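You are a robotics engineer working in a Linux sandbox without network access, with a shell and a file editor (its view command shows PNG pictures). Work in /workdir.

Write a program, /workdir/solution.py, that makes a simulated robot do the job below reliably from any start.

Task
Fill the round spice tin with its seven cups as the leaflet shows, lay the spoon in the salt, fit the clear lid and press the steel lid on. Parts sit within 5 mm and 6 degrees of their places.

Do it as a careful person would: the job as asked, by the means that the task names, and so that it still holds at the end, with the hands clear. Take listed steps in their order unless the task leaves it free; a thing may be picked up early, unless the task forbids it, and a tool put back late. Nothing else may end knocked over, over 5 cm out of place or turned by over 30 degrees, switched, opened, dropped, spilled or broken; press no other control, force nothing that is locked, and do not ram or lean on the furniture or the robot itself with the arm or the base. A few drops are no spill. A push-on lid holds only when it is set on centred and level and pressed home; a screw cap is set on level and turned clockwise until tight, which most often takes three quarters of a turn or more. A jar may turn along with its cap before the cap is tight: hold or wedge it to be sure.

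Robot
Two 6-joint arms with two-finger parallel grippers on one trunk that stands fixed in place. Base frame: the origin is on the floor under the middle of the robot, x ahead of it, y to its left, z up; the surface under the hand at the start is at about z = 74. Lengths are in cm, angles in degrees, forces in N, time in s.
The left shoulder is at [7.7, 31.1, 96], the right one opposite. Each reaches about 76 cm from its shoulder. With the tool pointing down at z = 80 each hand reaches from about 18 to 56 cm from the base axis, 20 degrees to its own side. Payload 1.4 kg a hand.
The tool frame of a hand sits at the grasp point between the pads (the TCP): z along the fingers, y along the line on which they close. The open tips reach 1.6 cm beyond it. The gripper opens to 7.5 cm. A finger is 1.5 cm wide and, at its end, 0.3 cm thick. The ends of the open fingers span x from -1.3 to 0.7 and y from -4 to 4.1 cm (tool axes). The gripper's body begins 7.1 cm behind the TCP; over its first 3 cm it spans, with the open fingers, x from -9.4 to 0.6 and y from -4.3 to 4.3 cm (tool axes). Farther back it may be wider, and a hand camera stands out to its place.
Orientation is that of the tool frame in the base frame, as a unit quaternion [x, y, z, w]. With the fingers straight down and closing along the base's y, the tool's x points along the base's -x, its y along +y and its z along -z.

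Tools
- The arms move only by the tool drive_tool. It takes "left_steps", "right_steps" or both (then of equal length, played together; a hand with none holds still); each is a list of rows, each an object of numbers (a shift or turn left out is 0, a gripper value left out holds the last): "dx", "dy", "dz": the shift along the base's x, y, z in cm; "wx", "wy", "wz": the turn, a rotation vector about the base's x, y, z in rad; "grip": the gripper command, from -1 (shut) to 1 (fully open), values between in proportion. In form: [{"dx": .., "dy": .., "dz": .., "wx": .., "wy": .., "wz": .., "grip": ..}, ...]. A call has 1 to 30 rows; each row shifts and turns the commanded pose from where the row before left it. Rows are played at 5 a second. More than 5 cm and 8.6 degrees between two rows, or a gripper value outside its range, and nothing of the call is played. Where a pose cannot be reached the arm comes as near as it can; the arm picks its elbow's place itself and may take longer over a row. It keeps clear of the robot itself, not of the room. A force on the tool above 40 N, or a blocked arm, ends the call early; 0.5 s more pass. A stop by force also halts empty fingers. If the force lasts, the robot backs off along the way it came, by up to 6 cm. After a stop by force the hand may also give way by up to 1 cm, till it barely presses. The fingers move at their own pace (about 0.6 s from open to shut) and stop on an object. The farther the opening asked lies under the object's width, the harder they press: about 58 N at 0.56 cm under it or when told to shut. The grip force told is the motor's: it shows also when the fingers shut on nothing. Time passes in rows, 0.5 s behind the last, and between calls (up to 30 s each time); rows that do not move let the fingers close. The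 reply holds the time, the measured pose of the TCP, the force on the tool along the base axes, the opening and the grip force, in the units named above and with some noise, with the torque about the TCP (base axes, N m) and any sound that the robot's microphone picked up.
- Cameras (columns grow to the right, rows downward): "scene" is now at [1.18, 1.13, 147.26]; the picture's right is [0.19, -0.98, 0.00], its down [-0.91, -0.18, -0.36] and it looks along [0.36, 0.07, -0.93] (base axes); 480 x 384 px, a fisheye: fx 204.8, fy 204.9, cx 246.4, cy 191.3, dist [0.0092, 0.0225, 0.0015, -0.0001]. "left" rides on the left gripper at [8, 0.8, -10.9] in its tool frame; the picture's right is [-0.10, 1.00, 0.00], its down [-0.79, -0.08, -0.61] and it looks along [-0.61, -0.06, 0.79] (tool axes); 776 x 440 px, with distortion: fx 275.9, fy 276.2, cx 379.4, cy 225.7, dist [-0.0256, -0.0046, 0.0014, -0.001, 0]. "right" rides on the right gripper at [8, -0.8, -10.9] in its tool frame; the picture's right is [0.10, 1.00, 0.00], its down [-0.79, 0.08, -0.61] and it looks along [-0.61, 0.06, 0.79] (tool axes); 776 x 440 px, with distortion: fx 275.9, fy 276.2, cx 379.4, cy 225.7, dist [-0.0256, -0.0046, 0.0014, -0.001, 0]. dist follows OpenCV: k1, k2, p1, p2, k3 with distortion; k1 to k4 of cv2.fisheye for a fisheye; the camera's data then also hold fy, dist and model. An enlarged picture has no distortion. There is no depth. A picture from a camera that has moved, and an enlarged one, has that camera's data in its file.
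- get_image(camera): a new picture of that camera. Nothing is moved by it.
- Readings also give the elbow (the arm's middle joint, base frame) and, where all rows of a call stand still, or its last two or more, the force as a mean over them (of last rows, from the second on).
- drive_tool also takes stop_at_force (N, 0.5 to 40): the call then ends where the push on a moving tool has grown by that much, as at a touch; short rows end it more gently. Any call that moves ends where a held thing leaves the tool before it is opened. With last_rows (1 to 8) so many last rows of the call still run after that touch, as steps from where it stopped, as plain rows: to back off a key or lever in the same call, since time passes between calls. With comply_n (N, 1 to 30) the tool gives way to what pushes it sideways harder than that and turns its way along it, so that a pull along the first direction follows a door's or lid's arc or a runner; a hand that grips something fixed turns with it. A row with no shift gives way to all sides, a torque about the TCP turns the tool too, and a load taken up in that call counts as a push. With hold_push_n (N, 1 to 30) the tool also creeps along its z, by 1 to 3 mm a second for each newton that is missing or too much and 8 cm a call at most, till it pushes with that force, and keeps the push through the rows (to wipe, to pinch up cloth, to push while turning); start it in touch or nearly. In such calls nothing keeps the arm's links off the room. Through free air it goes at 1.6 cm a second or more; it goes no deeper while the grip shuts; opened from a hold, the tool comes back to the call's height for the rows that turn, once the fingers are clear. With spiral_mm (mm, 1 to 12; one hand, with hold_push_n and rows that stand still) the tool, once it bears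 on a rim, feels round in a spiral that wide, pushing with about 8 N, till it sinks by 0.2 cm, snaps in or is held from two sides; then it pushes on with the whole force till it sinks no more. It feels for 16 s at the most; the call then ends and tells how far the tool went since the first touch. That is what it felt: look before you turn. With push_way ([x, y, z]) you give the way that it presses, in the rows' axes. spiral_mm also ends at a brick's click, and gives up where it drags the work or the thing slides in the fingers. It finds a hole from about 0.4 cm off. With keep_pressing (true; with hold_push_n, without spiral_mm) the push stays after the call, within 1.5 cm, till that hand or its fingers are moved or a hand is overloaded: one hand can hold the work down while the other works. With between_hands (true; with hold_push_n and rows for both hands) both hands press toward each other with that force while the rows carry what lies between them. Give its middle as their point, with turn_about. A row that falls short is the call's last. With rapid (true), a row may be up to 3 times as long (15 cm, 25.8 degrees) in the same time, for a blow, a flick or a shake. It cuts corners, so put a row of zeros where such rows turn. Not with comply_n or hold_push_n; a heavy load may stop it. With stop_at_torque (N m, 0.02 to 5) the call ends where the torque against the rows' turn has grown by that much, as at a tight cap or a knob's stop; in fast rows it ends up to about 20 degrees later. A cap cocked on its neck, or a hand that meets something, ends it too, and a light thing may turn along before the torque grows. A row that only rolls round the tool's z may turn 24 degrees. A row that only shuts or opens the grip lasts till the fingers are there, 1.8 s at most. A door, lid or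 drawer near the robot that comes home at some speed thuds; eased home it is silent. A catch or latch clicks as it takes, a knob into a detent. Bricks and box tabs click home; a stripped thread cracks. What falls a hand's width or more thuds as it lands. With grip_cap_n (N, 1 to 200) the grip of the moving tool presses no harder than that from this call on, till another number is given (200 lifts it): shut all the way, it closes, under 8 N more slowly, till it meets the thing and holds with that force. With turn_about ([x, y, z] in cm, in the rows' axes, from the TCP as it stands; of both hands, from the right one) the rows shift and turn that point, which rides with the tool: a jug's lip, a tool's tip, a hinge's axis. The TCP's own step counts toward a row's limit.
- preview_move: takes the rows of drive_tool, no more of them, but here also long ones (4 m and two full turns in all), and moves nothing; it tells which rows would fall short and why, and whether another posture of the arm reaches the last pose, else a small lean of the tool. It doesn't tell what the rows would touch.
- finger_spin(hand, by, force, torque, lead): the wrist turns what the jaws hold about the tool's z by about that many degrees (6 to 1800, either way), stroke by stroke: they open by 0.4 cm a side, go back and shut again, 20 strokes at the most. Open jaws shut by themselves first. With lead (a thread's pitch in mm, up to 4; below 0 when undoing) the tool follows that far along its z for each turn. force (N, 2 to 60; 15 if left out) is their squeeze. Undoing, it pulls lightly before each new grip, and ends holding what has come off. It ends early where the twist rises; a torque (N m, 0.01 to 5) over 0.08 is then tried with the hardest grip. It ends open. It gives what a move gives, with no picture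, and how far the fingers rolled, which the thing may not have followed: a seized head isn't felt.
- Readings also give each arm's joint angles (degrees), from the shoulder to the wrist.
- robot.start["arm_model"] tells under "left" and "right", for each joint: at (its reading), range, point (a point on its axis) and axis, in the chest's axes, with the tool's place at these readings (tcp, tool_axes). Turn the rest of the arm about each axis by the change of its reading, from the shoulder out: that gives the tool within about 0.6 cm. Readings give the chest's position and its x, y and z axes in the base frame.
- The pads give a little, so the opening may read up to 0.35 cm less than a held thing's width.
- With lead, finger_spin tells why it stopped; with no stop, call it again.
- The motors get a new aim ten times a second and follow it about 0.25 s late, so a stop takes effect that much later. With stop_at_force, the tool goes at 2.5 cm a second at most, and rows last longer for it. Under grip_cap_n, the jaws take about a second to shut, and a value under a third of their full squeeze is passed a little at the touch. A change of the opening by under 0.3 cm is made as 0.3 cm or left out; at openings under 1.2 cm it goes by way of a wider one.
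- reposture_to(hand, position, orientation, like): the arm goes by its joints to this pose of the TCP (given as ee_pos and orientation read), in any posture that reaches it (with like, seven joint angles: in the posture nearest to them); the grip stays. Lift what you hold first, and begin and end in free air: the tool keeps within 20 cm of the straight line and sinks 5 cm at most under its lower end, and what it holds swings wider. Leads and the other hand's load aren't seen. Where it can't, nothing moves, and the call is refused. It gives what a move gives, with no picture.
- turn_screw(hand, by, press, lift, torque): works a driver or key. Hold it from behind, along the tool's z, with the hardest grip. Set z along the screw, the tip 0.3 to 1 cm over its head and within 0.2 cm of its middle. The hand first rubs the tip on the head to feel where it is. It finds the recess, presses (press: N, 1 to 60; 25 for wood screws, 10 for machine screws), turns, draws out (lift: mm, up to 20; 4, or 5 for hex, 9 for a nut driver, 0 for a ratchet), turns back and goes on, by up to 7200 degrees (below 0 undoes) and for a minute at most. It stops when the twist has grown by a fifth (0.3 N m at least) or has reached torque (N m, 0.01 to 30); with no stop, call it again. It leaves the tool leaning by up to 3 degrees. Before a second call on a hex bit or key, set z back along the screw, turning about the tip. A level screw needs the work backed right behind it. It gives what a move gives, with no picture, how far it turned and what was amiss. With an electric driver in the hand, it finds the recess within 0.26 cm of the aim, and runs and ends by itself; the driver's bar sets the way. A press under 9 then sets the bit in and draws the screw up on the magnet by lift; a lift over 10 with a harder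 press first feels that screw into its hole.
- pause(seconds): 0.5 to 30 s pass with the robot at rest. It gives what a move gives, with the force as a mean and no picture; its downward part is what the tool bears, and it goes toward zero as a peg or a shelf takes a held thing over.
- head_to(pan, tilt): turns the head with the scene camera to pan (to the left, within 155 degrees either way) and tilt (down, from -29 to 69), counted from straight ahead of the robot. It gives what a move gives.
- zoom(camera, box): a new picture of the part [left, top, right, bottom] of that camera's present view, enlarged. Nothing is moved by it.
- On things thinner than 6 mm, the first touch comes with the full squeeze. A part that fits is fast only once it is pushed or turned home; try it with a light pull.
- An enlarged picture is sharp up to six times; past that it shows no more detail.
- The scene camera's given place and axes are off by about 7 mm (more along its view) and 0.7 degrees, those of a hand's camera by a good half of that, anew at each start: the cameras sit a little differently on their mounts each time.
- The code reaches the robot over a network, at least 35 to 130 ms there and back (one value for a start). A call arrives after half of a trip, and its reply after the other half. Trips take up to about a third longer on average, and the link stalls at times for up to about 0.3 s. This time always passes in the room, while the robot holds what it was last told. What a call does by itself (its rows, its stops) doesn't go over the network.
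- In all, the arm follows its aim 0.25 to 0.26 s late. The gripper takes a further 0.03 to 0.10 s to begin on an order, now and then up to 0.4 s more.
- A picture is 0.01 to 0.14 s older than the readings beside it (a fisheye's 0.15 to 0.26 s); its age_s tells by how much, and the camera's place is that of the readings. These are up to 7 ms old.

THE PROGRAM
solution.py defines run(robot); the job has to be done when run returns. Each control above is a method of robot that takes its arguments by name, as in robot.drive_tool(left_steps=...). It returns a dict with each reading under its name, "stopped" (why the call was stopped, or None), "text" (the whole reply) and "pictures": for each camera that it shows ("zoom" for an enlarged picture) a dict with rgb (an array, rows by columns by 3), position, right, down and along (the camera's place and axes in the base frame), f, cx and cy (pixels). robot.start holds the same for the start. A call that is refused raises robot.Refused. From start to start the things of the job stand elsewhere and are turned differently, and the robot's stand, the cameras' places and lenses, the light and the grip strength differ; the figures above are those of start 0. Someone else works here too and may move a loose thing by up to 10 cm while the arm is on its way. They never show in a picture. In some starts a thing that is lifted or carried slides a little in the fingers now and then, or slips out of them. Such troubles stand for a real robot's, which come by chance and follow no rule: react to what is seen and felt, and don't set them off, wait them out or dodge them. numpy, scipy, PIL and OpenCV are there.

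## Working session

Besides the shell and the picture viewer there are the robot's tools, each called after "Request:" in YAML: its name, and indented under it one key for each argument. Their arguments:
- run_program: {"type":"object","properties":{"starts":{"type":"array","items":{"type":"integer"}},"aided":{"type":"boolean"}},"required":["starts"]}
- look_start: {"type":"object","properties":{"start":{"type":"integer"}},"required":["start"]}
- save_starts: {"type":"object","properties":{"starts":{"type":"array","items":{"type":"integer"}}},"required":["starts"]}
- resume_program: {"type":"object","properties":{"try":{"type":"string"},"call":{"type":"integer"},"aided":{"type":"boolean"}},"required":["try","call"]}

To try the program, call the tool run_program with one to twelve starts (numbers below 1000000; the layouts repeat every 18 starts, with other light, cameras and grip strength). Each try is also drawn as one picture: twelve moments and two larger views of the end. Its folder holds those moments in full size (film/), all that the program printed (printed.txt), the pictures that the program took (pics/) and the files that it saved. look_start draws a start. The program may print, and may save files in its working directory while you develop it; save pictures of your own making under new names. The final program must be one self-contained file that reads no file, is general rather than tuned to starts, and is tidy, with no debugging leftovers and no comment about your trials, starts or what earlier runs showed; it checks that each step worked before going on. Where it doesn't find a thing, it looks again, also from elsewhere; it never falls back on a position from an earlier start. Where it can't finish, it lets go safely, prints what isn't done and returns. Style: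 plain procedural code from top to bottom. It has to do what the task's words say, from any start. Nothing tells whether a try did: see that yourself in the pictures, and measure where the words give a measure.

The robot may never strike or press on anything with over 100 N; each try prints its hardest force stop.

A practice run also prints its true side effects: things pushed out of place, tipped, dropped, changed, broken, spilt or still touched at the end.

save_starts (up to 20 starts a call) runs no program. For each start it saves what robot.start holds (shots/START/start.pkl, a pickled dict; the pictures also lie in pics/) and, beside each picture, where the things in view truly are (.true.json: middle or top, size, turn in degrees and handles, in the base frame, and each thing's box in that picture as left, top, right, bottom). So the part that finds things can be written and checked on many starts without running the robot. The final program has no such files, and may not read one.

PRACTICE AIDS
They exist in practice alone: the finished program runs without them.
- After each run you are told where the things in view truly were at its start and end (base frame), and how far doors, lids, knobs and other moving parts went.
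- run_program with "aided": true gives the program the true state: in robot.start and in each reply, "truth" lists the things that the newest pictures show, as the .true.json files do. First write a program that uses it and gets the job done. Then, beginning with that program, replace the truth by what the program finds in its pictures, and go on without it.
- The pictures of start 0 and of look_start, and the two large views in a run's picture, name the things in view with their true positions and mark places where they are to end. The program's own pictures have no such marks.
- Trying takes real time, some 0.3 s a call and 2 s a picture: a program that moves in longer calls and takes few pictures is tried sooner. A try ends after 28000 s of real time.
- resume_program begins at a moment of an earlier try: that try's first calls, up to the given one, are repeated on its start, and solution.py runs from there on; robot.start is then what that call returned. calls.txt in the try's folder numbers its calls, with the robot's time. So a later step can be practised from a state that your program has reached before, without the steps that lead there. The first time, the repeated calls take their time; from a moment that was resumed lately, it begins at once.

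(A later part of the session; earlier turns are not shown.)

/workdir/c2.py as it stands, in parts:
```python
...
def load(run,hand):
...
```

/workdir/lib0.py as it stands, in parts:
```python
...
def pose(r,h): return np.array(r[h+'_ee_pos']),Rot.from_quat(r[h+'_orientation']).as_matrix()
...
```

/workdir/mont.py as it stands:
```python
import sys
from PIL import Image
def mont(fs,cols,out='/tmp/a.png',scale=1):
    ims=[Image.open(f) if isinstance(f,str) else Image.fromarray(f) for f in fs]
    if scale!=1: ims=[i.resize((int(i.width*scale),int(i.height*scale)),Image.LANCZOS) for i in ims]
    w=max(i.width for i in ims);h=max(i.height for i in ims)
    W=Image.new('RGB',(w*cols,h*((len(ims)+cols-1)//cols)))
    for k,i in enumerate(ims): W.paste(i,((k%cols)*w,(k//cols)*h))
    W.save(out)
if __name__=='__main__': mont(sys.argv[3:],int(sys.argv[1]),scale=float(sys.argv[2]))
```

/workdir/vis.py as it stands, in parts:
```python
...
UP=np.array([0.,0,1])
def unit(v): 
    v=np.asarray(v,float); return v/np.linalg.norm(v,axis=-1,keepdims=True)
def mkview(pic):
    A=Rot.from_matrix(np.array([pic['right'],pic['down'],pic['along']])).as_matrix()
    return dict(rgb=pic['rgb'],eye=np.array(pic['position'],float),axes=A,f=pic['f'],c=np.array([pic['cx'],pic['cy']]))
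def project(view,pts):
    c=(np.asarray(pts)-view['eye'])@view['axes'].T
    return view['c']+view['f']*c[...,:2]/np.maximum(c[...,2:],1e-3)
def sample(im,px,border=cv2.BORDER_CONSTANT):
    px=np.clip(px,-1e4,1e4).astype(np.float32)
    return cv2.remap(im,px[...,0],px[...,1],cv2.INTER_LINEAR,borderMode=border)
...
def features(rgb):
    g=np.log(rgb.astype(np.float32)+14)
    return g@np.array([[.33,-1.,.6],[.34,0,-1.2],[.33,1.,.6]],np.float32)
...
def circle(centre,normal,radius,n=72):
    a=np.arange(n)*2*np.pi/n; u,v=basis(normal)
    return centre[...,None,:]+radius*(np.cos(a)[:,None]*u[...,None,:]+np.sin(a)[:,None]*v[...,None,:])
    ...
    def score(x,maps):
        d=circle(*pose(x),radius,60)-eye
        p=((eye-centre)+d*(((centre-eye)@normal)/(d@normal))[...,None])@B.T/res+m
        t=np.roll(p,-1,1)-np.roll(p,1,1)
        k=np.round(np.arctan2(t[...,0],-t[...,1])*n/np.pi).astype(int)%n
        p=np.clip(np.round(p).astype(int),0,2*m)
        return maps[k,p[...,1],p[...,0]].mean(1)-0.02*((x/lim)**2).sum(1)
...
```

```bash
cd /workdir; rm /tmp/a.png; ls -la runs/008_start0 runs/008_start2 | head -30; ls runs/008_start0/pics/*.png | xargs -n1 basename | tr '\n' ' '; cat runs/008_start0/printed.txt; ls -la runs/006_start8; df -h . | tail -1
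```

```text
runs/008_start0:
total 23000
drwxr-xr-x  4 agent agent     4096 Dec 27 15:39 .
drwxr-xr-x 16 agent agent     4096 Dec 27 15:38 ..
-rw-r--r--  1 agent agent      892 Jan  1  1970 calls.txt
-rw-r--r--  1 agent agent 22490736 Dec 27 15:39 data.pkl
drwxr-xr-x  2 agent agent     4096 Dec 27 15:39 film
-rw-r--r--  1 agent agent  1031155 Jan  1  1970 film.png
drwxr-xr-x  2 agent agent     4096 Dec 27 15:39 pics
-rw-r--r--  1 agent agent        0 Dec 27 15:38 printed.txt
-rw-r--r--  1 agent agent     5638 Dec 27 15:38 solution.py

runs/008_start2:
total 23024
drwxr-xr-x  4 agent agent     4096 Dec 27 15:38 .
drwxr-xr-x 16 agent agent     4096 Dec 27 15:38 ..
-rw-r--r--  1 agent agent      838 Jan  1  1970 calls.txt
-rw-r--r--  1 agent agent 22490588 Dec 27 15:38 data.pkl
drwxr-xr-x  2 agent agent     4096 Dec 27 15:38 film
-rw-r--r--  1 agent agent  1053539 Jan  1  1970 film.png
drwxr-xr-x  2 agent agent     4096 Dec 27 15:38 pics
-rw-r--r--  1 agent agent        0 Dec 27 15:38 printed.txt
-rw-r--r--  1 agent agent     5638 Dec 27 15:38 solution.py
000_left.png 000_right.png 000_scene.png 005_scene.png 006_zoom.png 007_zoom.png 008_zoom.png 009_zoom.png 010_zoom.png 011_zoom.png 012_zoom.png 013_zoom.png 014_zoom.png 015_zoom.png 016_zoom.png 017_zoom.png 018_zoom.png 023_left.png 024_zoom.png 025_zoom.png 030_left.png 031_zoom.png 032_zoom.png 040_right.png 041_zoom.png 042_zoom.png 047_right.png 048_zoom.png 049_zoom.png 054_right.png 055_zoom.png 056_zoom.png total 87728
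drwxr-xr-x  4 agent agent     4096 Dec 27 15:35 .
drwxr-xr-x 16 agent agent     4096 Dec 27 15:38 ..
-rw-r--r--  1 agent agent     1812 Jan  1  1970 calls.txt
-rw-r--r--  1 agent agent 44040547 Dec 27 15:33 data.pkl
drwxr-xr-x  2 agent agent     4096 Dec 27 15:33 film
-rw-r--r--  1 agent agent  1081461 Jan  1  1970 film.png
-rw-r--r--  1 agent agent 44665812 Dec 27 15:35 fits.pkl
drwxr-xr-x  2 agent agent     4096 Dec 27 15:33 pics
-rw-r--r--  1 agent agent     7829 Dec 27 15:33 printed.txt
-rw-r--r--  1 agent agent     4702 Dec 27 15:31 solution.py
/dev/vda        252G  1.9G   80G   3% /
```

```bash
cd /workdir; cat > v1.py <<'E'
import pickle,glob,numpy as np
from mont import mont
Ds=[pickle.load(open(f'runs/008_start{s}/data.pkl','rb'))[1] for s in (0,2,6,7,9,12,13)]
g=lambda im:(255*(im/255)**0.7).astype('uint8')
mont([g(p['rgb']) for p in Ds[3]['tiles']],4,'/tmp/b.png',0.8)
mont([g(D['hand'][k][3]['rgb'][60:400,190:590]) for D in Ds[:6] for k in (0,1)],4)
E
python3 v1.py
```

```text
(no output)
```

View /tmp/a.png

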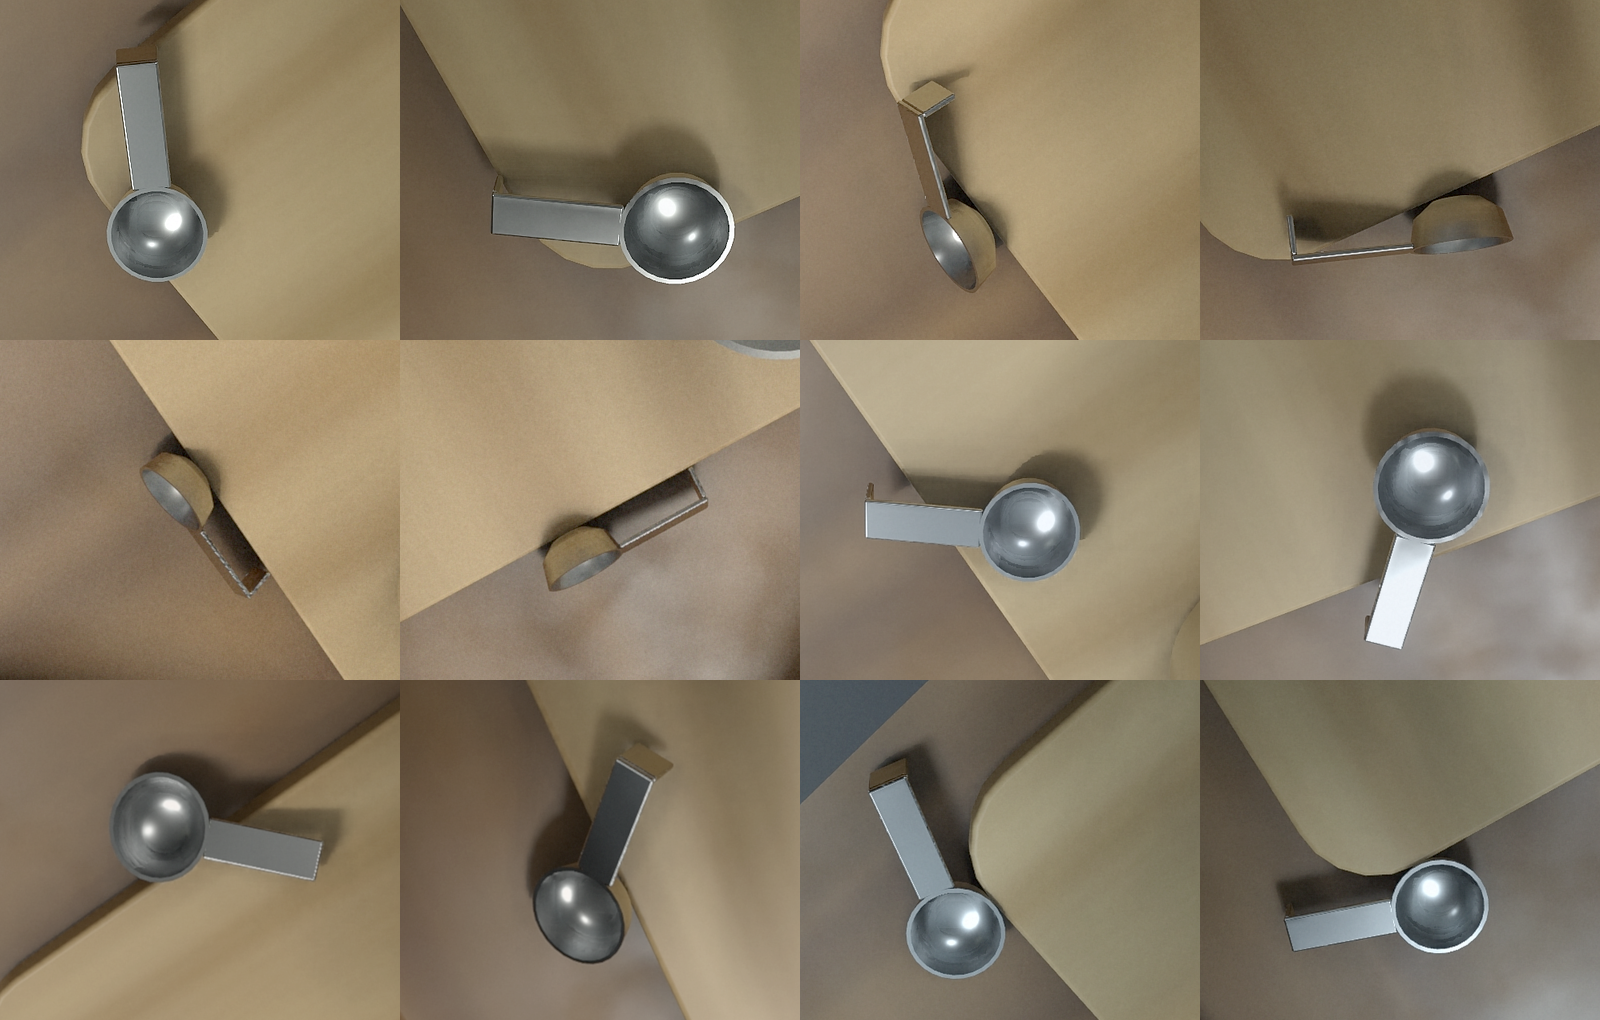

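View /tmp/b.png

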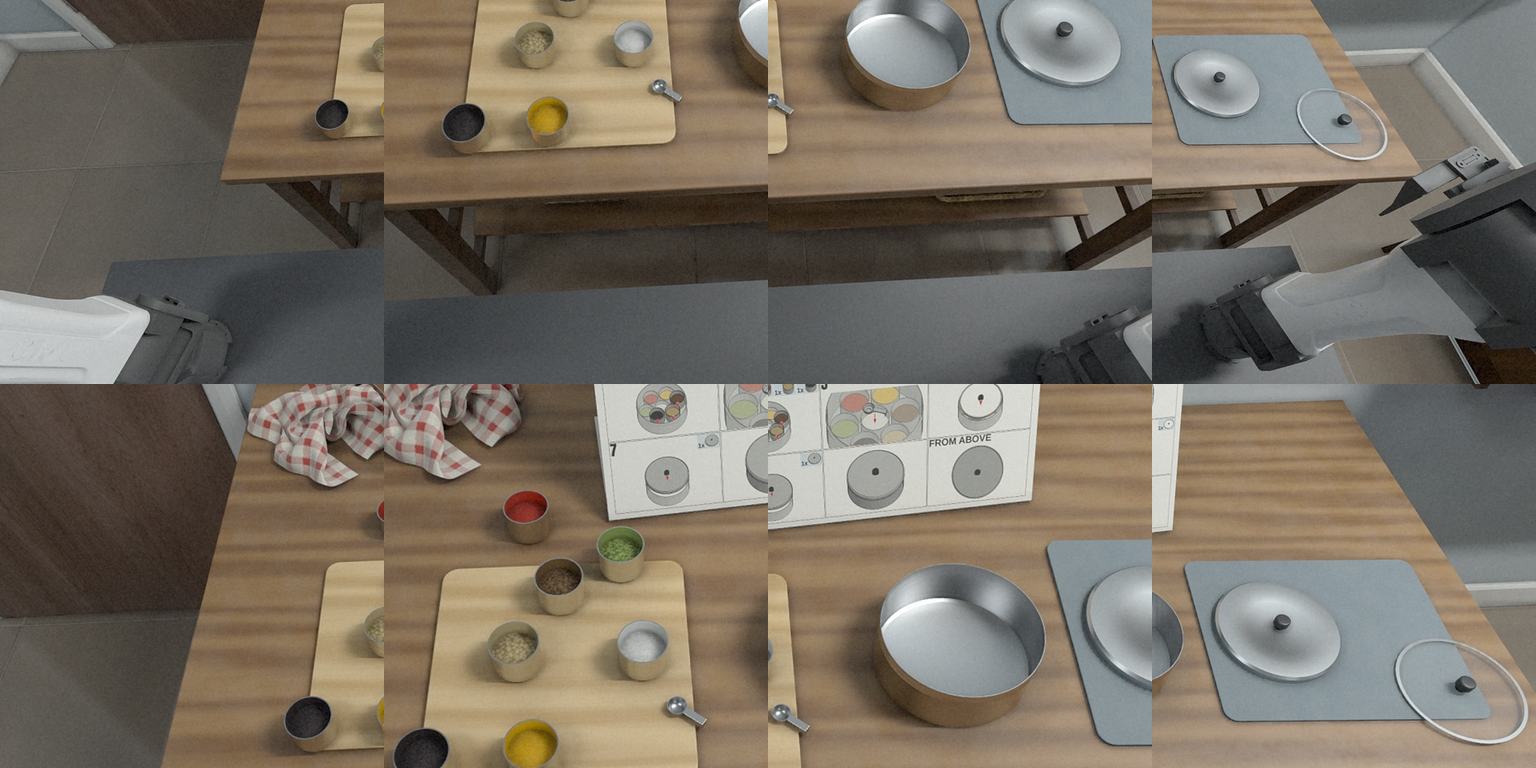

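```bash
cd /workdir; cat > v2.py <<'E'
import pickle,glob,numpy as np,cv2,json
from mont import mont
from vis import *
from PIL import Image
g=lambda im:(255*(im/255)**0.7).astype('uint8')
L={0:(72.5,-15.3,-88),2:(84.2,4.6,-87),6:(83.9,-23.9,-101),7:(82.3,-17,-85),9:(78.9,-7.2,-87),12:(69.3,-25.3,-83),13:(81.8,-13,-89)}
def rect(views,x,y,yaw,res,hw,hh,c0=(0,0)):
    a=np.radians(yaw); u=np.array([np.cos(a),np.sin(a),0]); b=np.array([-np.sin(a),np.cos(a),0]); t=np.radians(20)
    w=b*np.sin(t)+UP*np.cos(t); c=np.array([x,y,87.3])-4.8*b
    P=c+(c0[0]+np.arange(-hw,hw,res))[None,:,None]*u+(c0[1]-np.arange(-hh,hh,res))[:,None,None]*w
    out=np.zeros(P.shape,np.uint8)
    for v in views:
        im=sample(v['rgb'],project(v,P)); m=cv2.erode((im.sum(-1)>0).astype('uint8'),np.ones((5,5)))>0; out[m]=im[m]
    return g(out)
ims=[]
for s,(x,y,yaw) in L.items():
    D=pickle.load(open(f'runs/008_start{s}/data.pkl','rb'))[1]
    ims.append(rect([mkview(D['wide'])]+[mkview(p) for p in D['tiles'][4:]],x,y,yaw,0.11,22,14))
mont(ims,4,'/tmp/b.png')
vs=[]
for f in sorted(glob.glob('runs/005_start4/pics/*zoom.png'))[:6]:
    p=json.load(open(f[:-3]+'json')); p['rgb']=np.array(Image.open(f).convert('RGB')); vs.append(mkview(p))
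Image.fromarray(rect(vs,73.7,-8.1,-90,0.028,21.5,9.5,(0,3))).save('/tmp/a.png')
E
python3 v2.py
```

```text
(no output)
```

View /tmp/a.png

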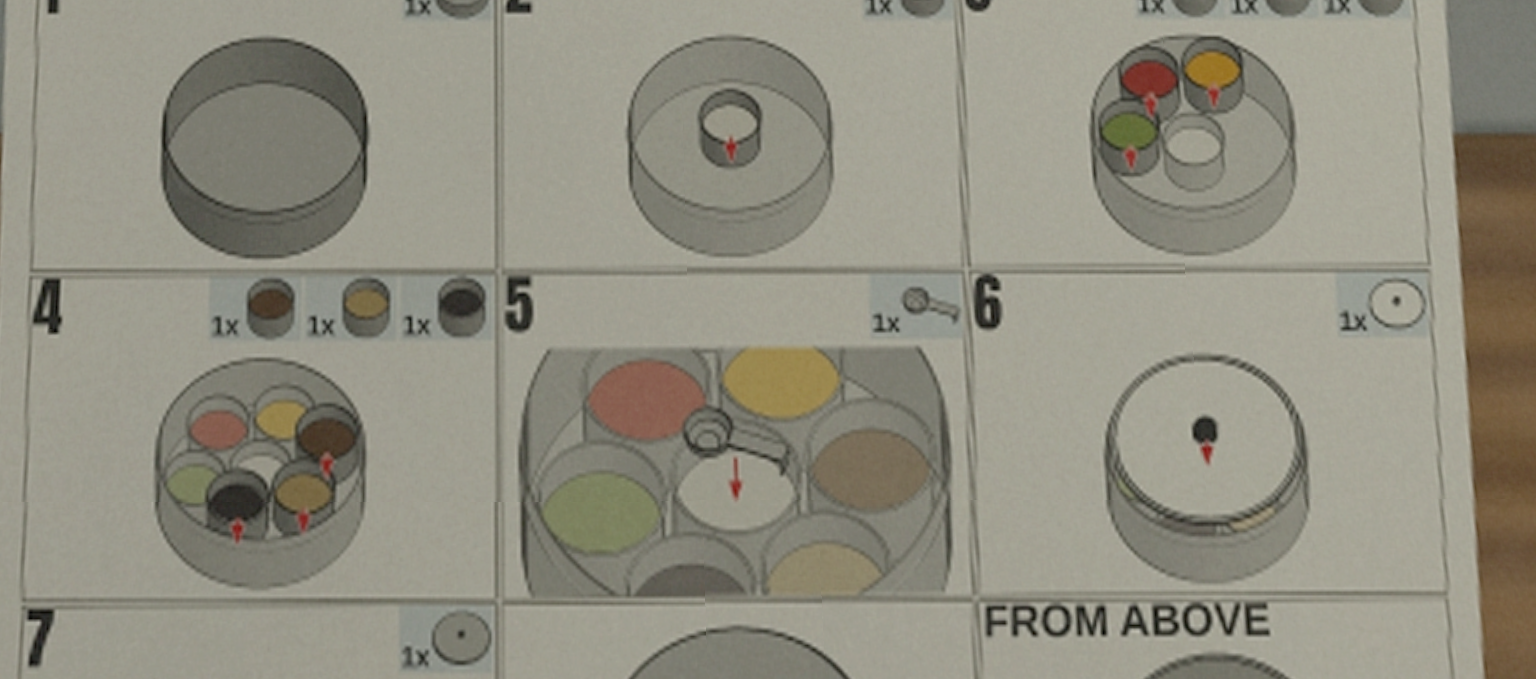

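View /tmp/b.png

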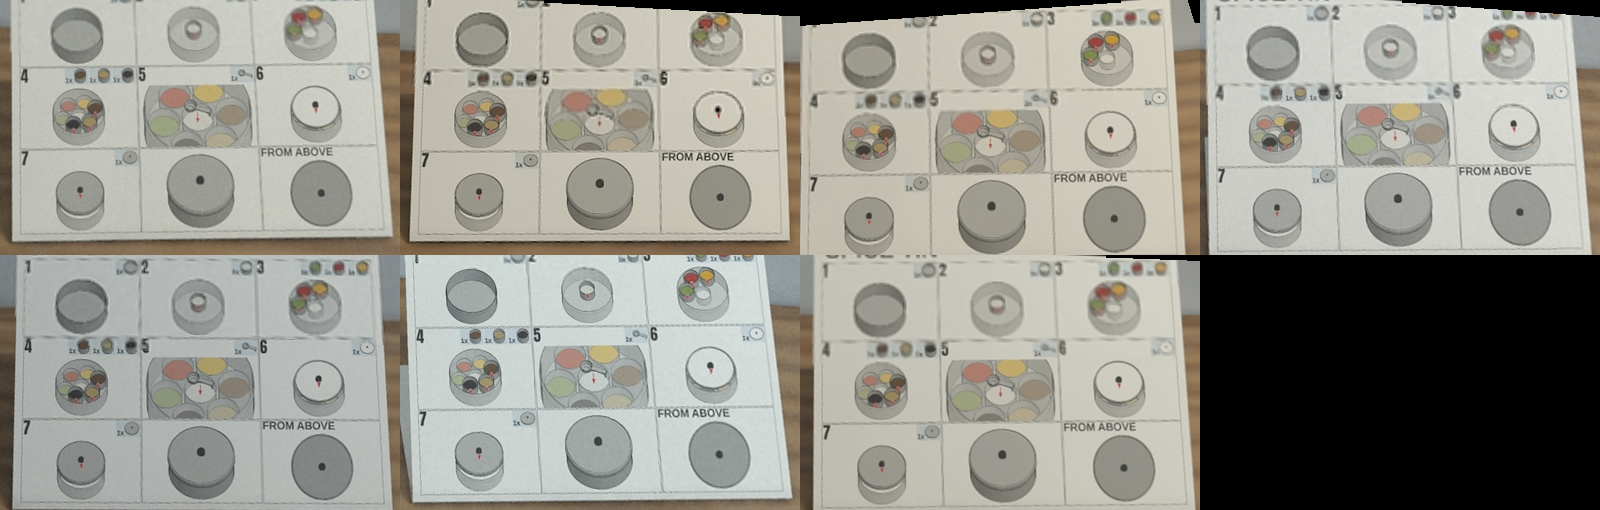

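```bash
cd /workdir; cat > f1.py <<'E'
from lib0 import *
from vis import *
from mont import mont
from scipy.optimize import minimize
def climb(score,lim,first=3000,keep=24,rounds=14):
    rng=np.random.default_rng(0); lim=np.array(lim,float)
    x=rng.uniform(-1,1,(first,len(lim)))*lim; s=score(x); x=x[np.argsort(-s)[:keep]]
    for k in np.geomspace(0.15,0.01,rounds):
        y=x[:,None]+rng.normal(size=(len(x),30,len(lim)))*lim*k; y[:,0]=x
        s=score(y.reshape(-1,len(lim))).reshape(len(x),-1); x=y[np.arange(len(x)),s.argmax(1)]
    return x[s.max(1).argmax()],s.max()
def outline(gap,sh):
    t0,sl,w0,ws,zt=sh; L=[]
    for s in (-1,1):
        g=s*gap/2
        P=np.array([[0.7,g+s*(t0+1.6*sl),0],[0.7,g+s*t0,1.6+zt],[0.7,g,1.6+zt],[0.7-w0,g,1.6],[0.7-w0-ws*1.0,g,0.6]])
        for a,b,n in zip(P[:-1],P[1:],(10,6,6,6)):
            for t in (np.arange(n)+.5)/n: L.append((a+(b-a)*t,(b-a)*s))
    return np.array([l[0] for l in L]),np.array([l[1] for l in L])
def prep(r,h,pic):
    v=mkview(pic); p,R=pose(r,h); v['F']=cv2.GaussianBlur(features(v['rgb']),(0,0),1.2); return v,p,R,r[h+'_finger_gap']
def fscore(items,x,sh,w=2.5):
    tot=0
    for v,p,R,gap in items:
        P,T=outline(gap,sh); W=p+(P[None]-x[:,None])@R.T
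        u=project(v,W); t=unit(project(v,p+(P+0.01*T)@R.T)-project(v,p+P@R.T)); n=np.c_[t[:,1],-t[:,0]]
        a=sample(v['F'],u+w*n,cv2.BORDER_REPLICATE); b=sample(v['F'],u-w*n,cv2.BORDER_REPLICATE)
        d=np.linalg.norm(a-b,axis=-1); tot=tot+(d/(d+0.6)).mean(1)
    return tot/len(items)
if __name__=='__main__':
    sets=[]
    for s in (0,2,6,7,9,12,13):
        D=pickle.load(open(f'runs/008_start{s}/data.pkl','rb'))[1]
        for h in ('left','right'): sets.append([prep(r,h,f) for hh,n,r,z,f in D['hand'] if hh==h])
    sh=np.array([0.3,0.2,1.2,0.92,0])
    for it in range(3):
        X=[climb(lambda x:fscore(I,x,sh),[1,1,1]) for I in sets]
        print(sh,np.mean([x[1] for x in X]),'mean',np.mean([x[0] for x in X],0),'sd',np.std([x[0] for x in X],0))
        def f(s): return -sum(fscore(I,x[0][None],np.r_[s,0])[0] for I,x in zip(sets,X))
        sh=np.r_[minimize(f,sh[:4],method='Nelder-Mead',options=dict(maxfev=150)).x,0]
    ims=[]
    for I,x in zip(sets,X):
        print(x[0],round(x[1],2),[climb(lambda x:fscore([i],x,sh),[1,1,1])[0]-x[0] for i in I])
        v,p,R,gap=I[0]; im=(255*(v['rgb']/255)**.6).astype('uint8')
        for u in project(v,p+(outline(gap,sh)[0]-x[0])@R.T): cv2.circle(im,tuple(np.round(u).astype(int)),1,(0,255,0),-1)
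        ims.append(im[90:330])
    D=pickle.load(open(f'runs/008_start7/data.pkl','rb'))[1]
    mont(ims[:2]+[(255*(d[3]['rgb']/255)**.7).astype('uint8') for d in D['hand'][2:4]],2)
E
python3 f1.py
```

```text
[0.3  0.2  1.2  0.92 0.  ] 0.49431103 mean [ 0.2  -0.09  0.21] sd [0.38 0.21 0.38]
[0.31 0.17 1.09 0.89 0.  ] 0.5217351 mean [ 0.2  -0.09  0.2 ] sd [0.38 0.21 0.38]
[0.3  0.17 1.07 0.89 0.  ] 0.5233858 mean [ 0.2  -0.09  0.19] sd [0.38 0.21 0.38]
[-0.59 -0.34  1.02] 0.55 [array([-0.03, -0.  ,  0.01]), array([ 0.01, -0.  ,  0.03])]
[ 0.44 -0.03 -0.5 ] 0.55 [array([0.01, 0.02, 0.02]), array([-0.02, -0.01, -0.  ]), array([ 0.  , -0.  , -0.01])]
[ 0.31 -0.1   0.47] 0.58 [array([-0.01,  0.01, -0.03]), array([ 0.  , -0.01,  0.03])]
[ 0.08 -0.33  0.65] 0.47 [array([ 0.03, -0.04, -0.05]), array([ 0.02, -0.  , -0.05]), array([ 0.07,  0.07, -0.11])]
[ 0.29 -0.41  0.13] 0.44 [array([ 0.02, -0.02, -0.02]), array([-0.01,  0.06, -0.13])]
[ 0.31 -0.01  0.36] 0.49 [array([ 0.03, -0.01,  0.02]), array([-0.01,  0.02, -0.02]), array([-0.03, -0.01,  0.02])]
[-0.27  0.1   0.32] 0.51 [array([-0.  , -0.  , -0.01]), array([-0.01,  0.  ,  0.02])]
[ 0.2   0.26 -0.23] 0.53 [array([0.03, 0.02, 0.02]), array([-0.01, -0.01, -0.02]), array([-0.03, -0.01,  0.02])]
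[ 0.35 -0.46  0.16] 0.56 [array([0.01, 0.01, 0.01]), array([-0.01, -0.  , -0.02])]
[-0.2   0.01  0.12] 0.55 [array([-0.01,  0.01,  0.01]), array([ 0.01,  0.  , -0.01]), array([-0.02, -0.  ,  0.02])]
[ 0.24 -0.16  0.46] 0.57 [array([-0.  ,  0.02, -0.01]), array([-0.  , -0.01,  0.01])]
[ 0.89  0.05 -0.11] 0.53 [array([-0.01,  0.02,  0.01]), array([-0.,  0.,  0.]), array([ 0.01, -0.02, -0.01])]
[-0.07  0.1  -0.17] 0.52 [array([-0.02,  0.02, -0.01]), array([ 0.02, -0.02,  0.01])]
[0.77 0.01 0.02] 0.48 [array([-0.02, -0.04, -0.03]), array([0.02, 0.  , 0.05]), array([-0.  ,  0.04, -0.03])]
```

View /tmp/a.png

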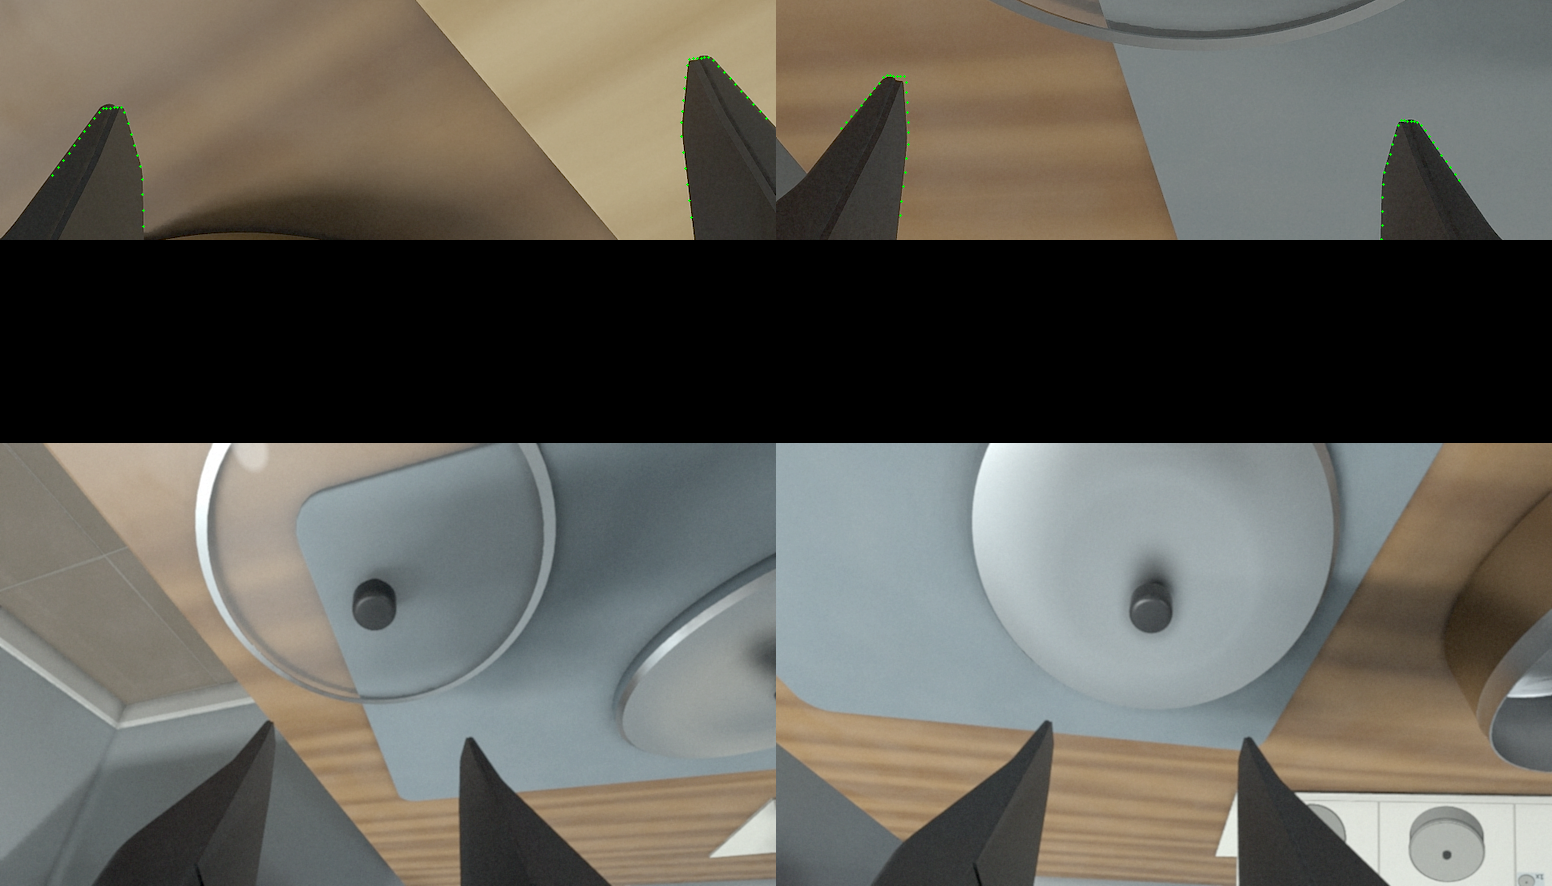

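```bash
mkdir -p /workdir/src; cd /workdir; cat > src/10_base.py <<'E'
"""Fill the round spice tin as its leaflet shows, lay the spoon in the salt and put both lids on.

The head camera finds the things. Every grip and every setting down is then steered by the hand's
own camera, which measures the round rims against the fingertips. Lengths are in cm.
"""
import cv2
import numpy as np
from scipy.optimize import linear_sum_assignment
from scipy.spatial.transform import Rotation

UP = np.array([0.0, 0.0, 1.0])
HANDS = ("left", "right")
TABLE_Z = 74.0

# The parts.
CUP_R, CUP_H, CUP_RIM_R = 2.7, 4.0, 2.635
TIN_R, TIN_H, TIN_RIM_R, TIN_FLOOR = 8.9, 6.8, 8.8, 0.15
BOARD_HALF, BOARD_H = 14.0, 0.8

# The leaflet: the salt first, in the middle; then the ring, by bearing from straight ahead.
RING_R = 5.73
RING = {"fennel": 120, "chilli": 60, "turmeric": 0, "cumin": 300, "coriander": 240, "mustard": 180}
CUPS = ("salt",) + tuple(RING)
SPOON_BEARING = -90

# A finger, in tool axes: its straight edge, its end, and how it widens and thickens from there.
EDGE_X, END_Z, END_WIDTH, END_THICK, WIDENS, THICKENS = 0.7, 1.6, 1.1, 0.3, 0.9, 0.18
OPEN = 7.5


# ---------------------------------------------------------------- geometry

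def unit(v):
    v = np.asarray(v, float)
    return v / np.maximum(np.linalg.norm(v, axis=-1, keepdims=True), 1e-12)


def size(v):
    return float(np.linalg.norm(v))


def turn(vector):
    return Rotation.from_rotvec(vector).as_matrix()


def turn_vector(rot):
    return Rotation.from_matrix(rot).as_rotvec()


def angle(a, b):
    return float(np.degrees(np.arccos(np.clip(unit(a) @ unit(b), -1, 1))))


def swing(a, b):
    """The least turn that takes direction a to direction b."""
    return turn(unit(np.cross(a, b)) * np.radians(angle(a, b)))


def heading(degrees):
    return np.array([np.cos(np.radians(degrees)), np.sin(np.radians(degrees)), 0.0])


def bearing(v):
    return float(np.degrees(np.arctan2(v[1], v[0])))


def wrap(degrees):
    return (degrees + 180) % 360 - 180


def level(v):
    return np.asarray(v) * [1, 1, 0]


def basis(normal):
    u = unit(np.cross([0.0, 1.0, 0.0], normal))
    return u, np.cross(normal, u)


def circle(centre, normal, radius, count):
    a = np.arange(count)[:, None] * 2 * np.pi / count
    u, v = basis(normal)
    return centre[..., None, :] + radius * (np.cos(a) * u[..., None, :] + np.sin(a) * v[..., None, :])


def tool_turn(yaw, pitch):
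    """The tool pointing down with its camera behind, then pitched ahead and turned to this heading."""
    ahead, c, s = heading(yaw), np.cos(np.radians(pitch)), np.sin(np.radians(pitch))
    return np.array([-c * ahead - s * UP, np.cross(UP, ahead), s * ahead - c * UP]).T


def climb(score, limits, first=3000, keep=24, rounds=14, wide=0.15):
    """The best point within +-limits and its score, by a random search that narrows."""
    rng = np.random.default_rng(0)
    limits = np.array(limits, float)
    x = rng.uniform(-1, 1, (first, len(limits))) * limits
    x[0] = 0
    x = x[np.argsort(-score(x))[:keep]]
    for spread in np.geomspace(wide, wide / 20, rounds):
        y = x[:, None] + rng.normal(size=(len(x), 30, len(limits))) * limits * spread
        y[:, 0] = x
        s = score(y.reshape(-1, len(limits))).reshape(len(x), -1)
        x = y[np.arange(len(x)), s.argmax(1)]
    return x[s.max(1).argmax()], float(s.max())


# ---------------------------------------------------------------- the arms

def read_arm(model, chest):
    used = [0, 1, 3, 4, 5, 6]
    arm = {key: np.array(model[key], float)[used] for key in ("at", "range", "point", "axis")}
    arm.update(point=arm["point"] + chest, axis=unit(arm["axis"]), tcp=np.array(model["tcp"]) + chest,
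               rot=Rotation.from_matrix(np.array(model["tool_axes"]).T).as_matrix())
    tcp, rot, points = forward(arm, [0, 0, 90, 0, 90, 0])
    wrist = np.array([points[4][0], points[4][1], points[5][2]])
    fore = points[3] - points[2]
    arm.update(shoulder=np.array([*points[0][:2], points[1][2]]), offset=points[1][0] - points[0][0],
               upper=size(points[2] - points[1]), fore=size(fore), crank=np.arctan2(fore[2], fore[0]),
               link=wrist[0] - points[3][0], wrist=rot.T @ (wrist - tcp), sense=np.sign(arm["axis"][0][2]))
    return arm


def forward(arm, angles):
    rot, shift, points = np.eye(3), np.zeros(3), []
    for point, axis, at, q in zip(arm["point"], arm["axis"], arm["at"], angles):
        points.append(rot @ point + shift)
        step = turn(rot @ axis * np.radians(q - at))
        rot, shift = step @ rot, step @ (shift - points[-1]) + points[-1]
    return rot @ arm["tcp"] + shift, rot @ arm["rot"], points


def inverse(arm, pos, rot):
    """The joint angles for a pose, and the room left to the nearest limit (below 0: out of reach)."""
    wrist = pos + rot @ arm["wrist"] - arm["shoulder"]
    out = unit(level(wrist))
    side = np.array([-out[1], out[0], 0.0])
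    z = rot[:, 2]
    dip = np.arctan2(-z[2], z @ out)
    x, h = wrist @ out - arm["offset"] - arm["link"] * np.cos(dip), wrist[2] + arm["link"] * np.sin(dip)
    a, b, span = arm["upper"], arm["fore"], np.hypot(x, h)
    bend = np.arccos(np.clip((span ** 2 - a * a - b * b) / (2 * a * b), -1, 1))
    lean = np.arctan2(x, h) - np.arctan2(b * np.sin(bend), a + b * np.cos(bend))
    elbow = bend + arm["crank"]
    under = -np.sin(dip) * out - np.cos(dip) * UP
    roll = np.arctan2(-rot[:, 1] @ under, rot[:, 0] @ under)
    q = np.degrees([np.arctan2(out[1], out[0]), lean, elbow, dip - lean - elbow + np.pi / 2,
                    np.arcsin(np.clip(z @ side, -1, 1)), roll])
    q = q * [arm["sense"], 1, 1, 1, arm["sense"], -arm["sense"]] + [0, 0, 0, 0, 90, 0]
    room = min((q - arm["range"][:, 0]).min(), (arm["range"][:, 1] - q).min(), 6 * (a + b - span))
    return q, float(room)
E
cat > k2.py <<'E'
exec(open('src/10_base.py').read())
import pickle
np.set_printoptions(precision=2,suppress=True,linewidth=200)
d=pickle.load(open('shots/3/start.pkl','rb'))
for h in HANDS:
    arm=read_arm(d['arm_model'][h],np.array(d['chest position']))
    print({k:v for k,v in arm.items() if k not in('at','range','point','axis','rot')})
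    for q in ([20,30,80,40,70,50],[-30,50,50,70,120,-100]):
        p,R,_=forward(arm,q); print(q,inverse(arm,p,R))
E
python3 k2.py
```

```text
{'tcp': array([ 31.33,  30.24, 100.29]), 'shoulder': array([ 5.99, 30.  , 96.  ]), 'offset': np.float64(2.000024996061885), 'upper': 26.40332365441897, 'fore': 25.22296770802358, 'crank': np.float64(0.23979206445218001), 'link': np.float64(7.392422016988995), 'wrist': array([ -4.4 ,  -0.  , -16.64]), 'sense': np.float64(-1.0)}
[20, 30, 80, 40, 70, 50] (array([ 20.  ,  29.99,  80.01,  40.  , 110.  , -50.  ]), 48.00143705631664)
[-30, 50, 50, 70, 120, -100] (array([-29.99,  50.03,  49.96,  70.02,  60.  ,  99.99]), 15.333521123544628)
{'tcp': array([ 29.89, -40.12,  96.78]), 'shoulder': array([  5.99, -30.  ,  96.  ]), 'offset': np.float64(2.001919649010686), 'upper': 26.395473096726263, 'fore': 25.225655591084266, 'crank': np.float64(0.2402883136415993), 'link': np.float64(7.3979790957500455), 'wrist': array([ -4.4 ,  -0.  , -16.63]), 'sense': np.float64(1.0)}
[20, 30, 80, 40, 70, 50] (array([ 19.99,  30.  ,  80.01,  40.01, 110.  , -49.99]), 47.993689606488395)
[-30, 50, 50, 70, 120, -100] (array([-30.01,  50.  ,  50.  ,  70.01,  60.  , 100.01]), 15.343449991150393)
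```

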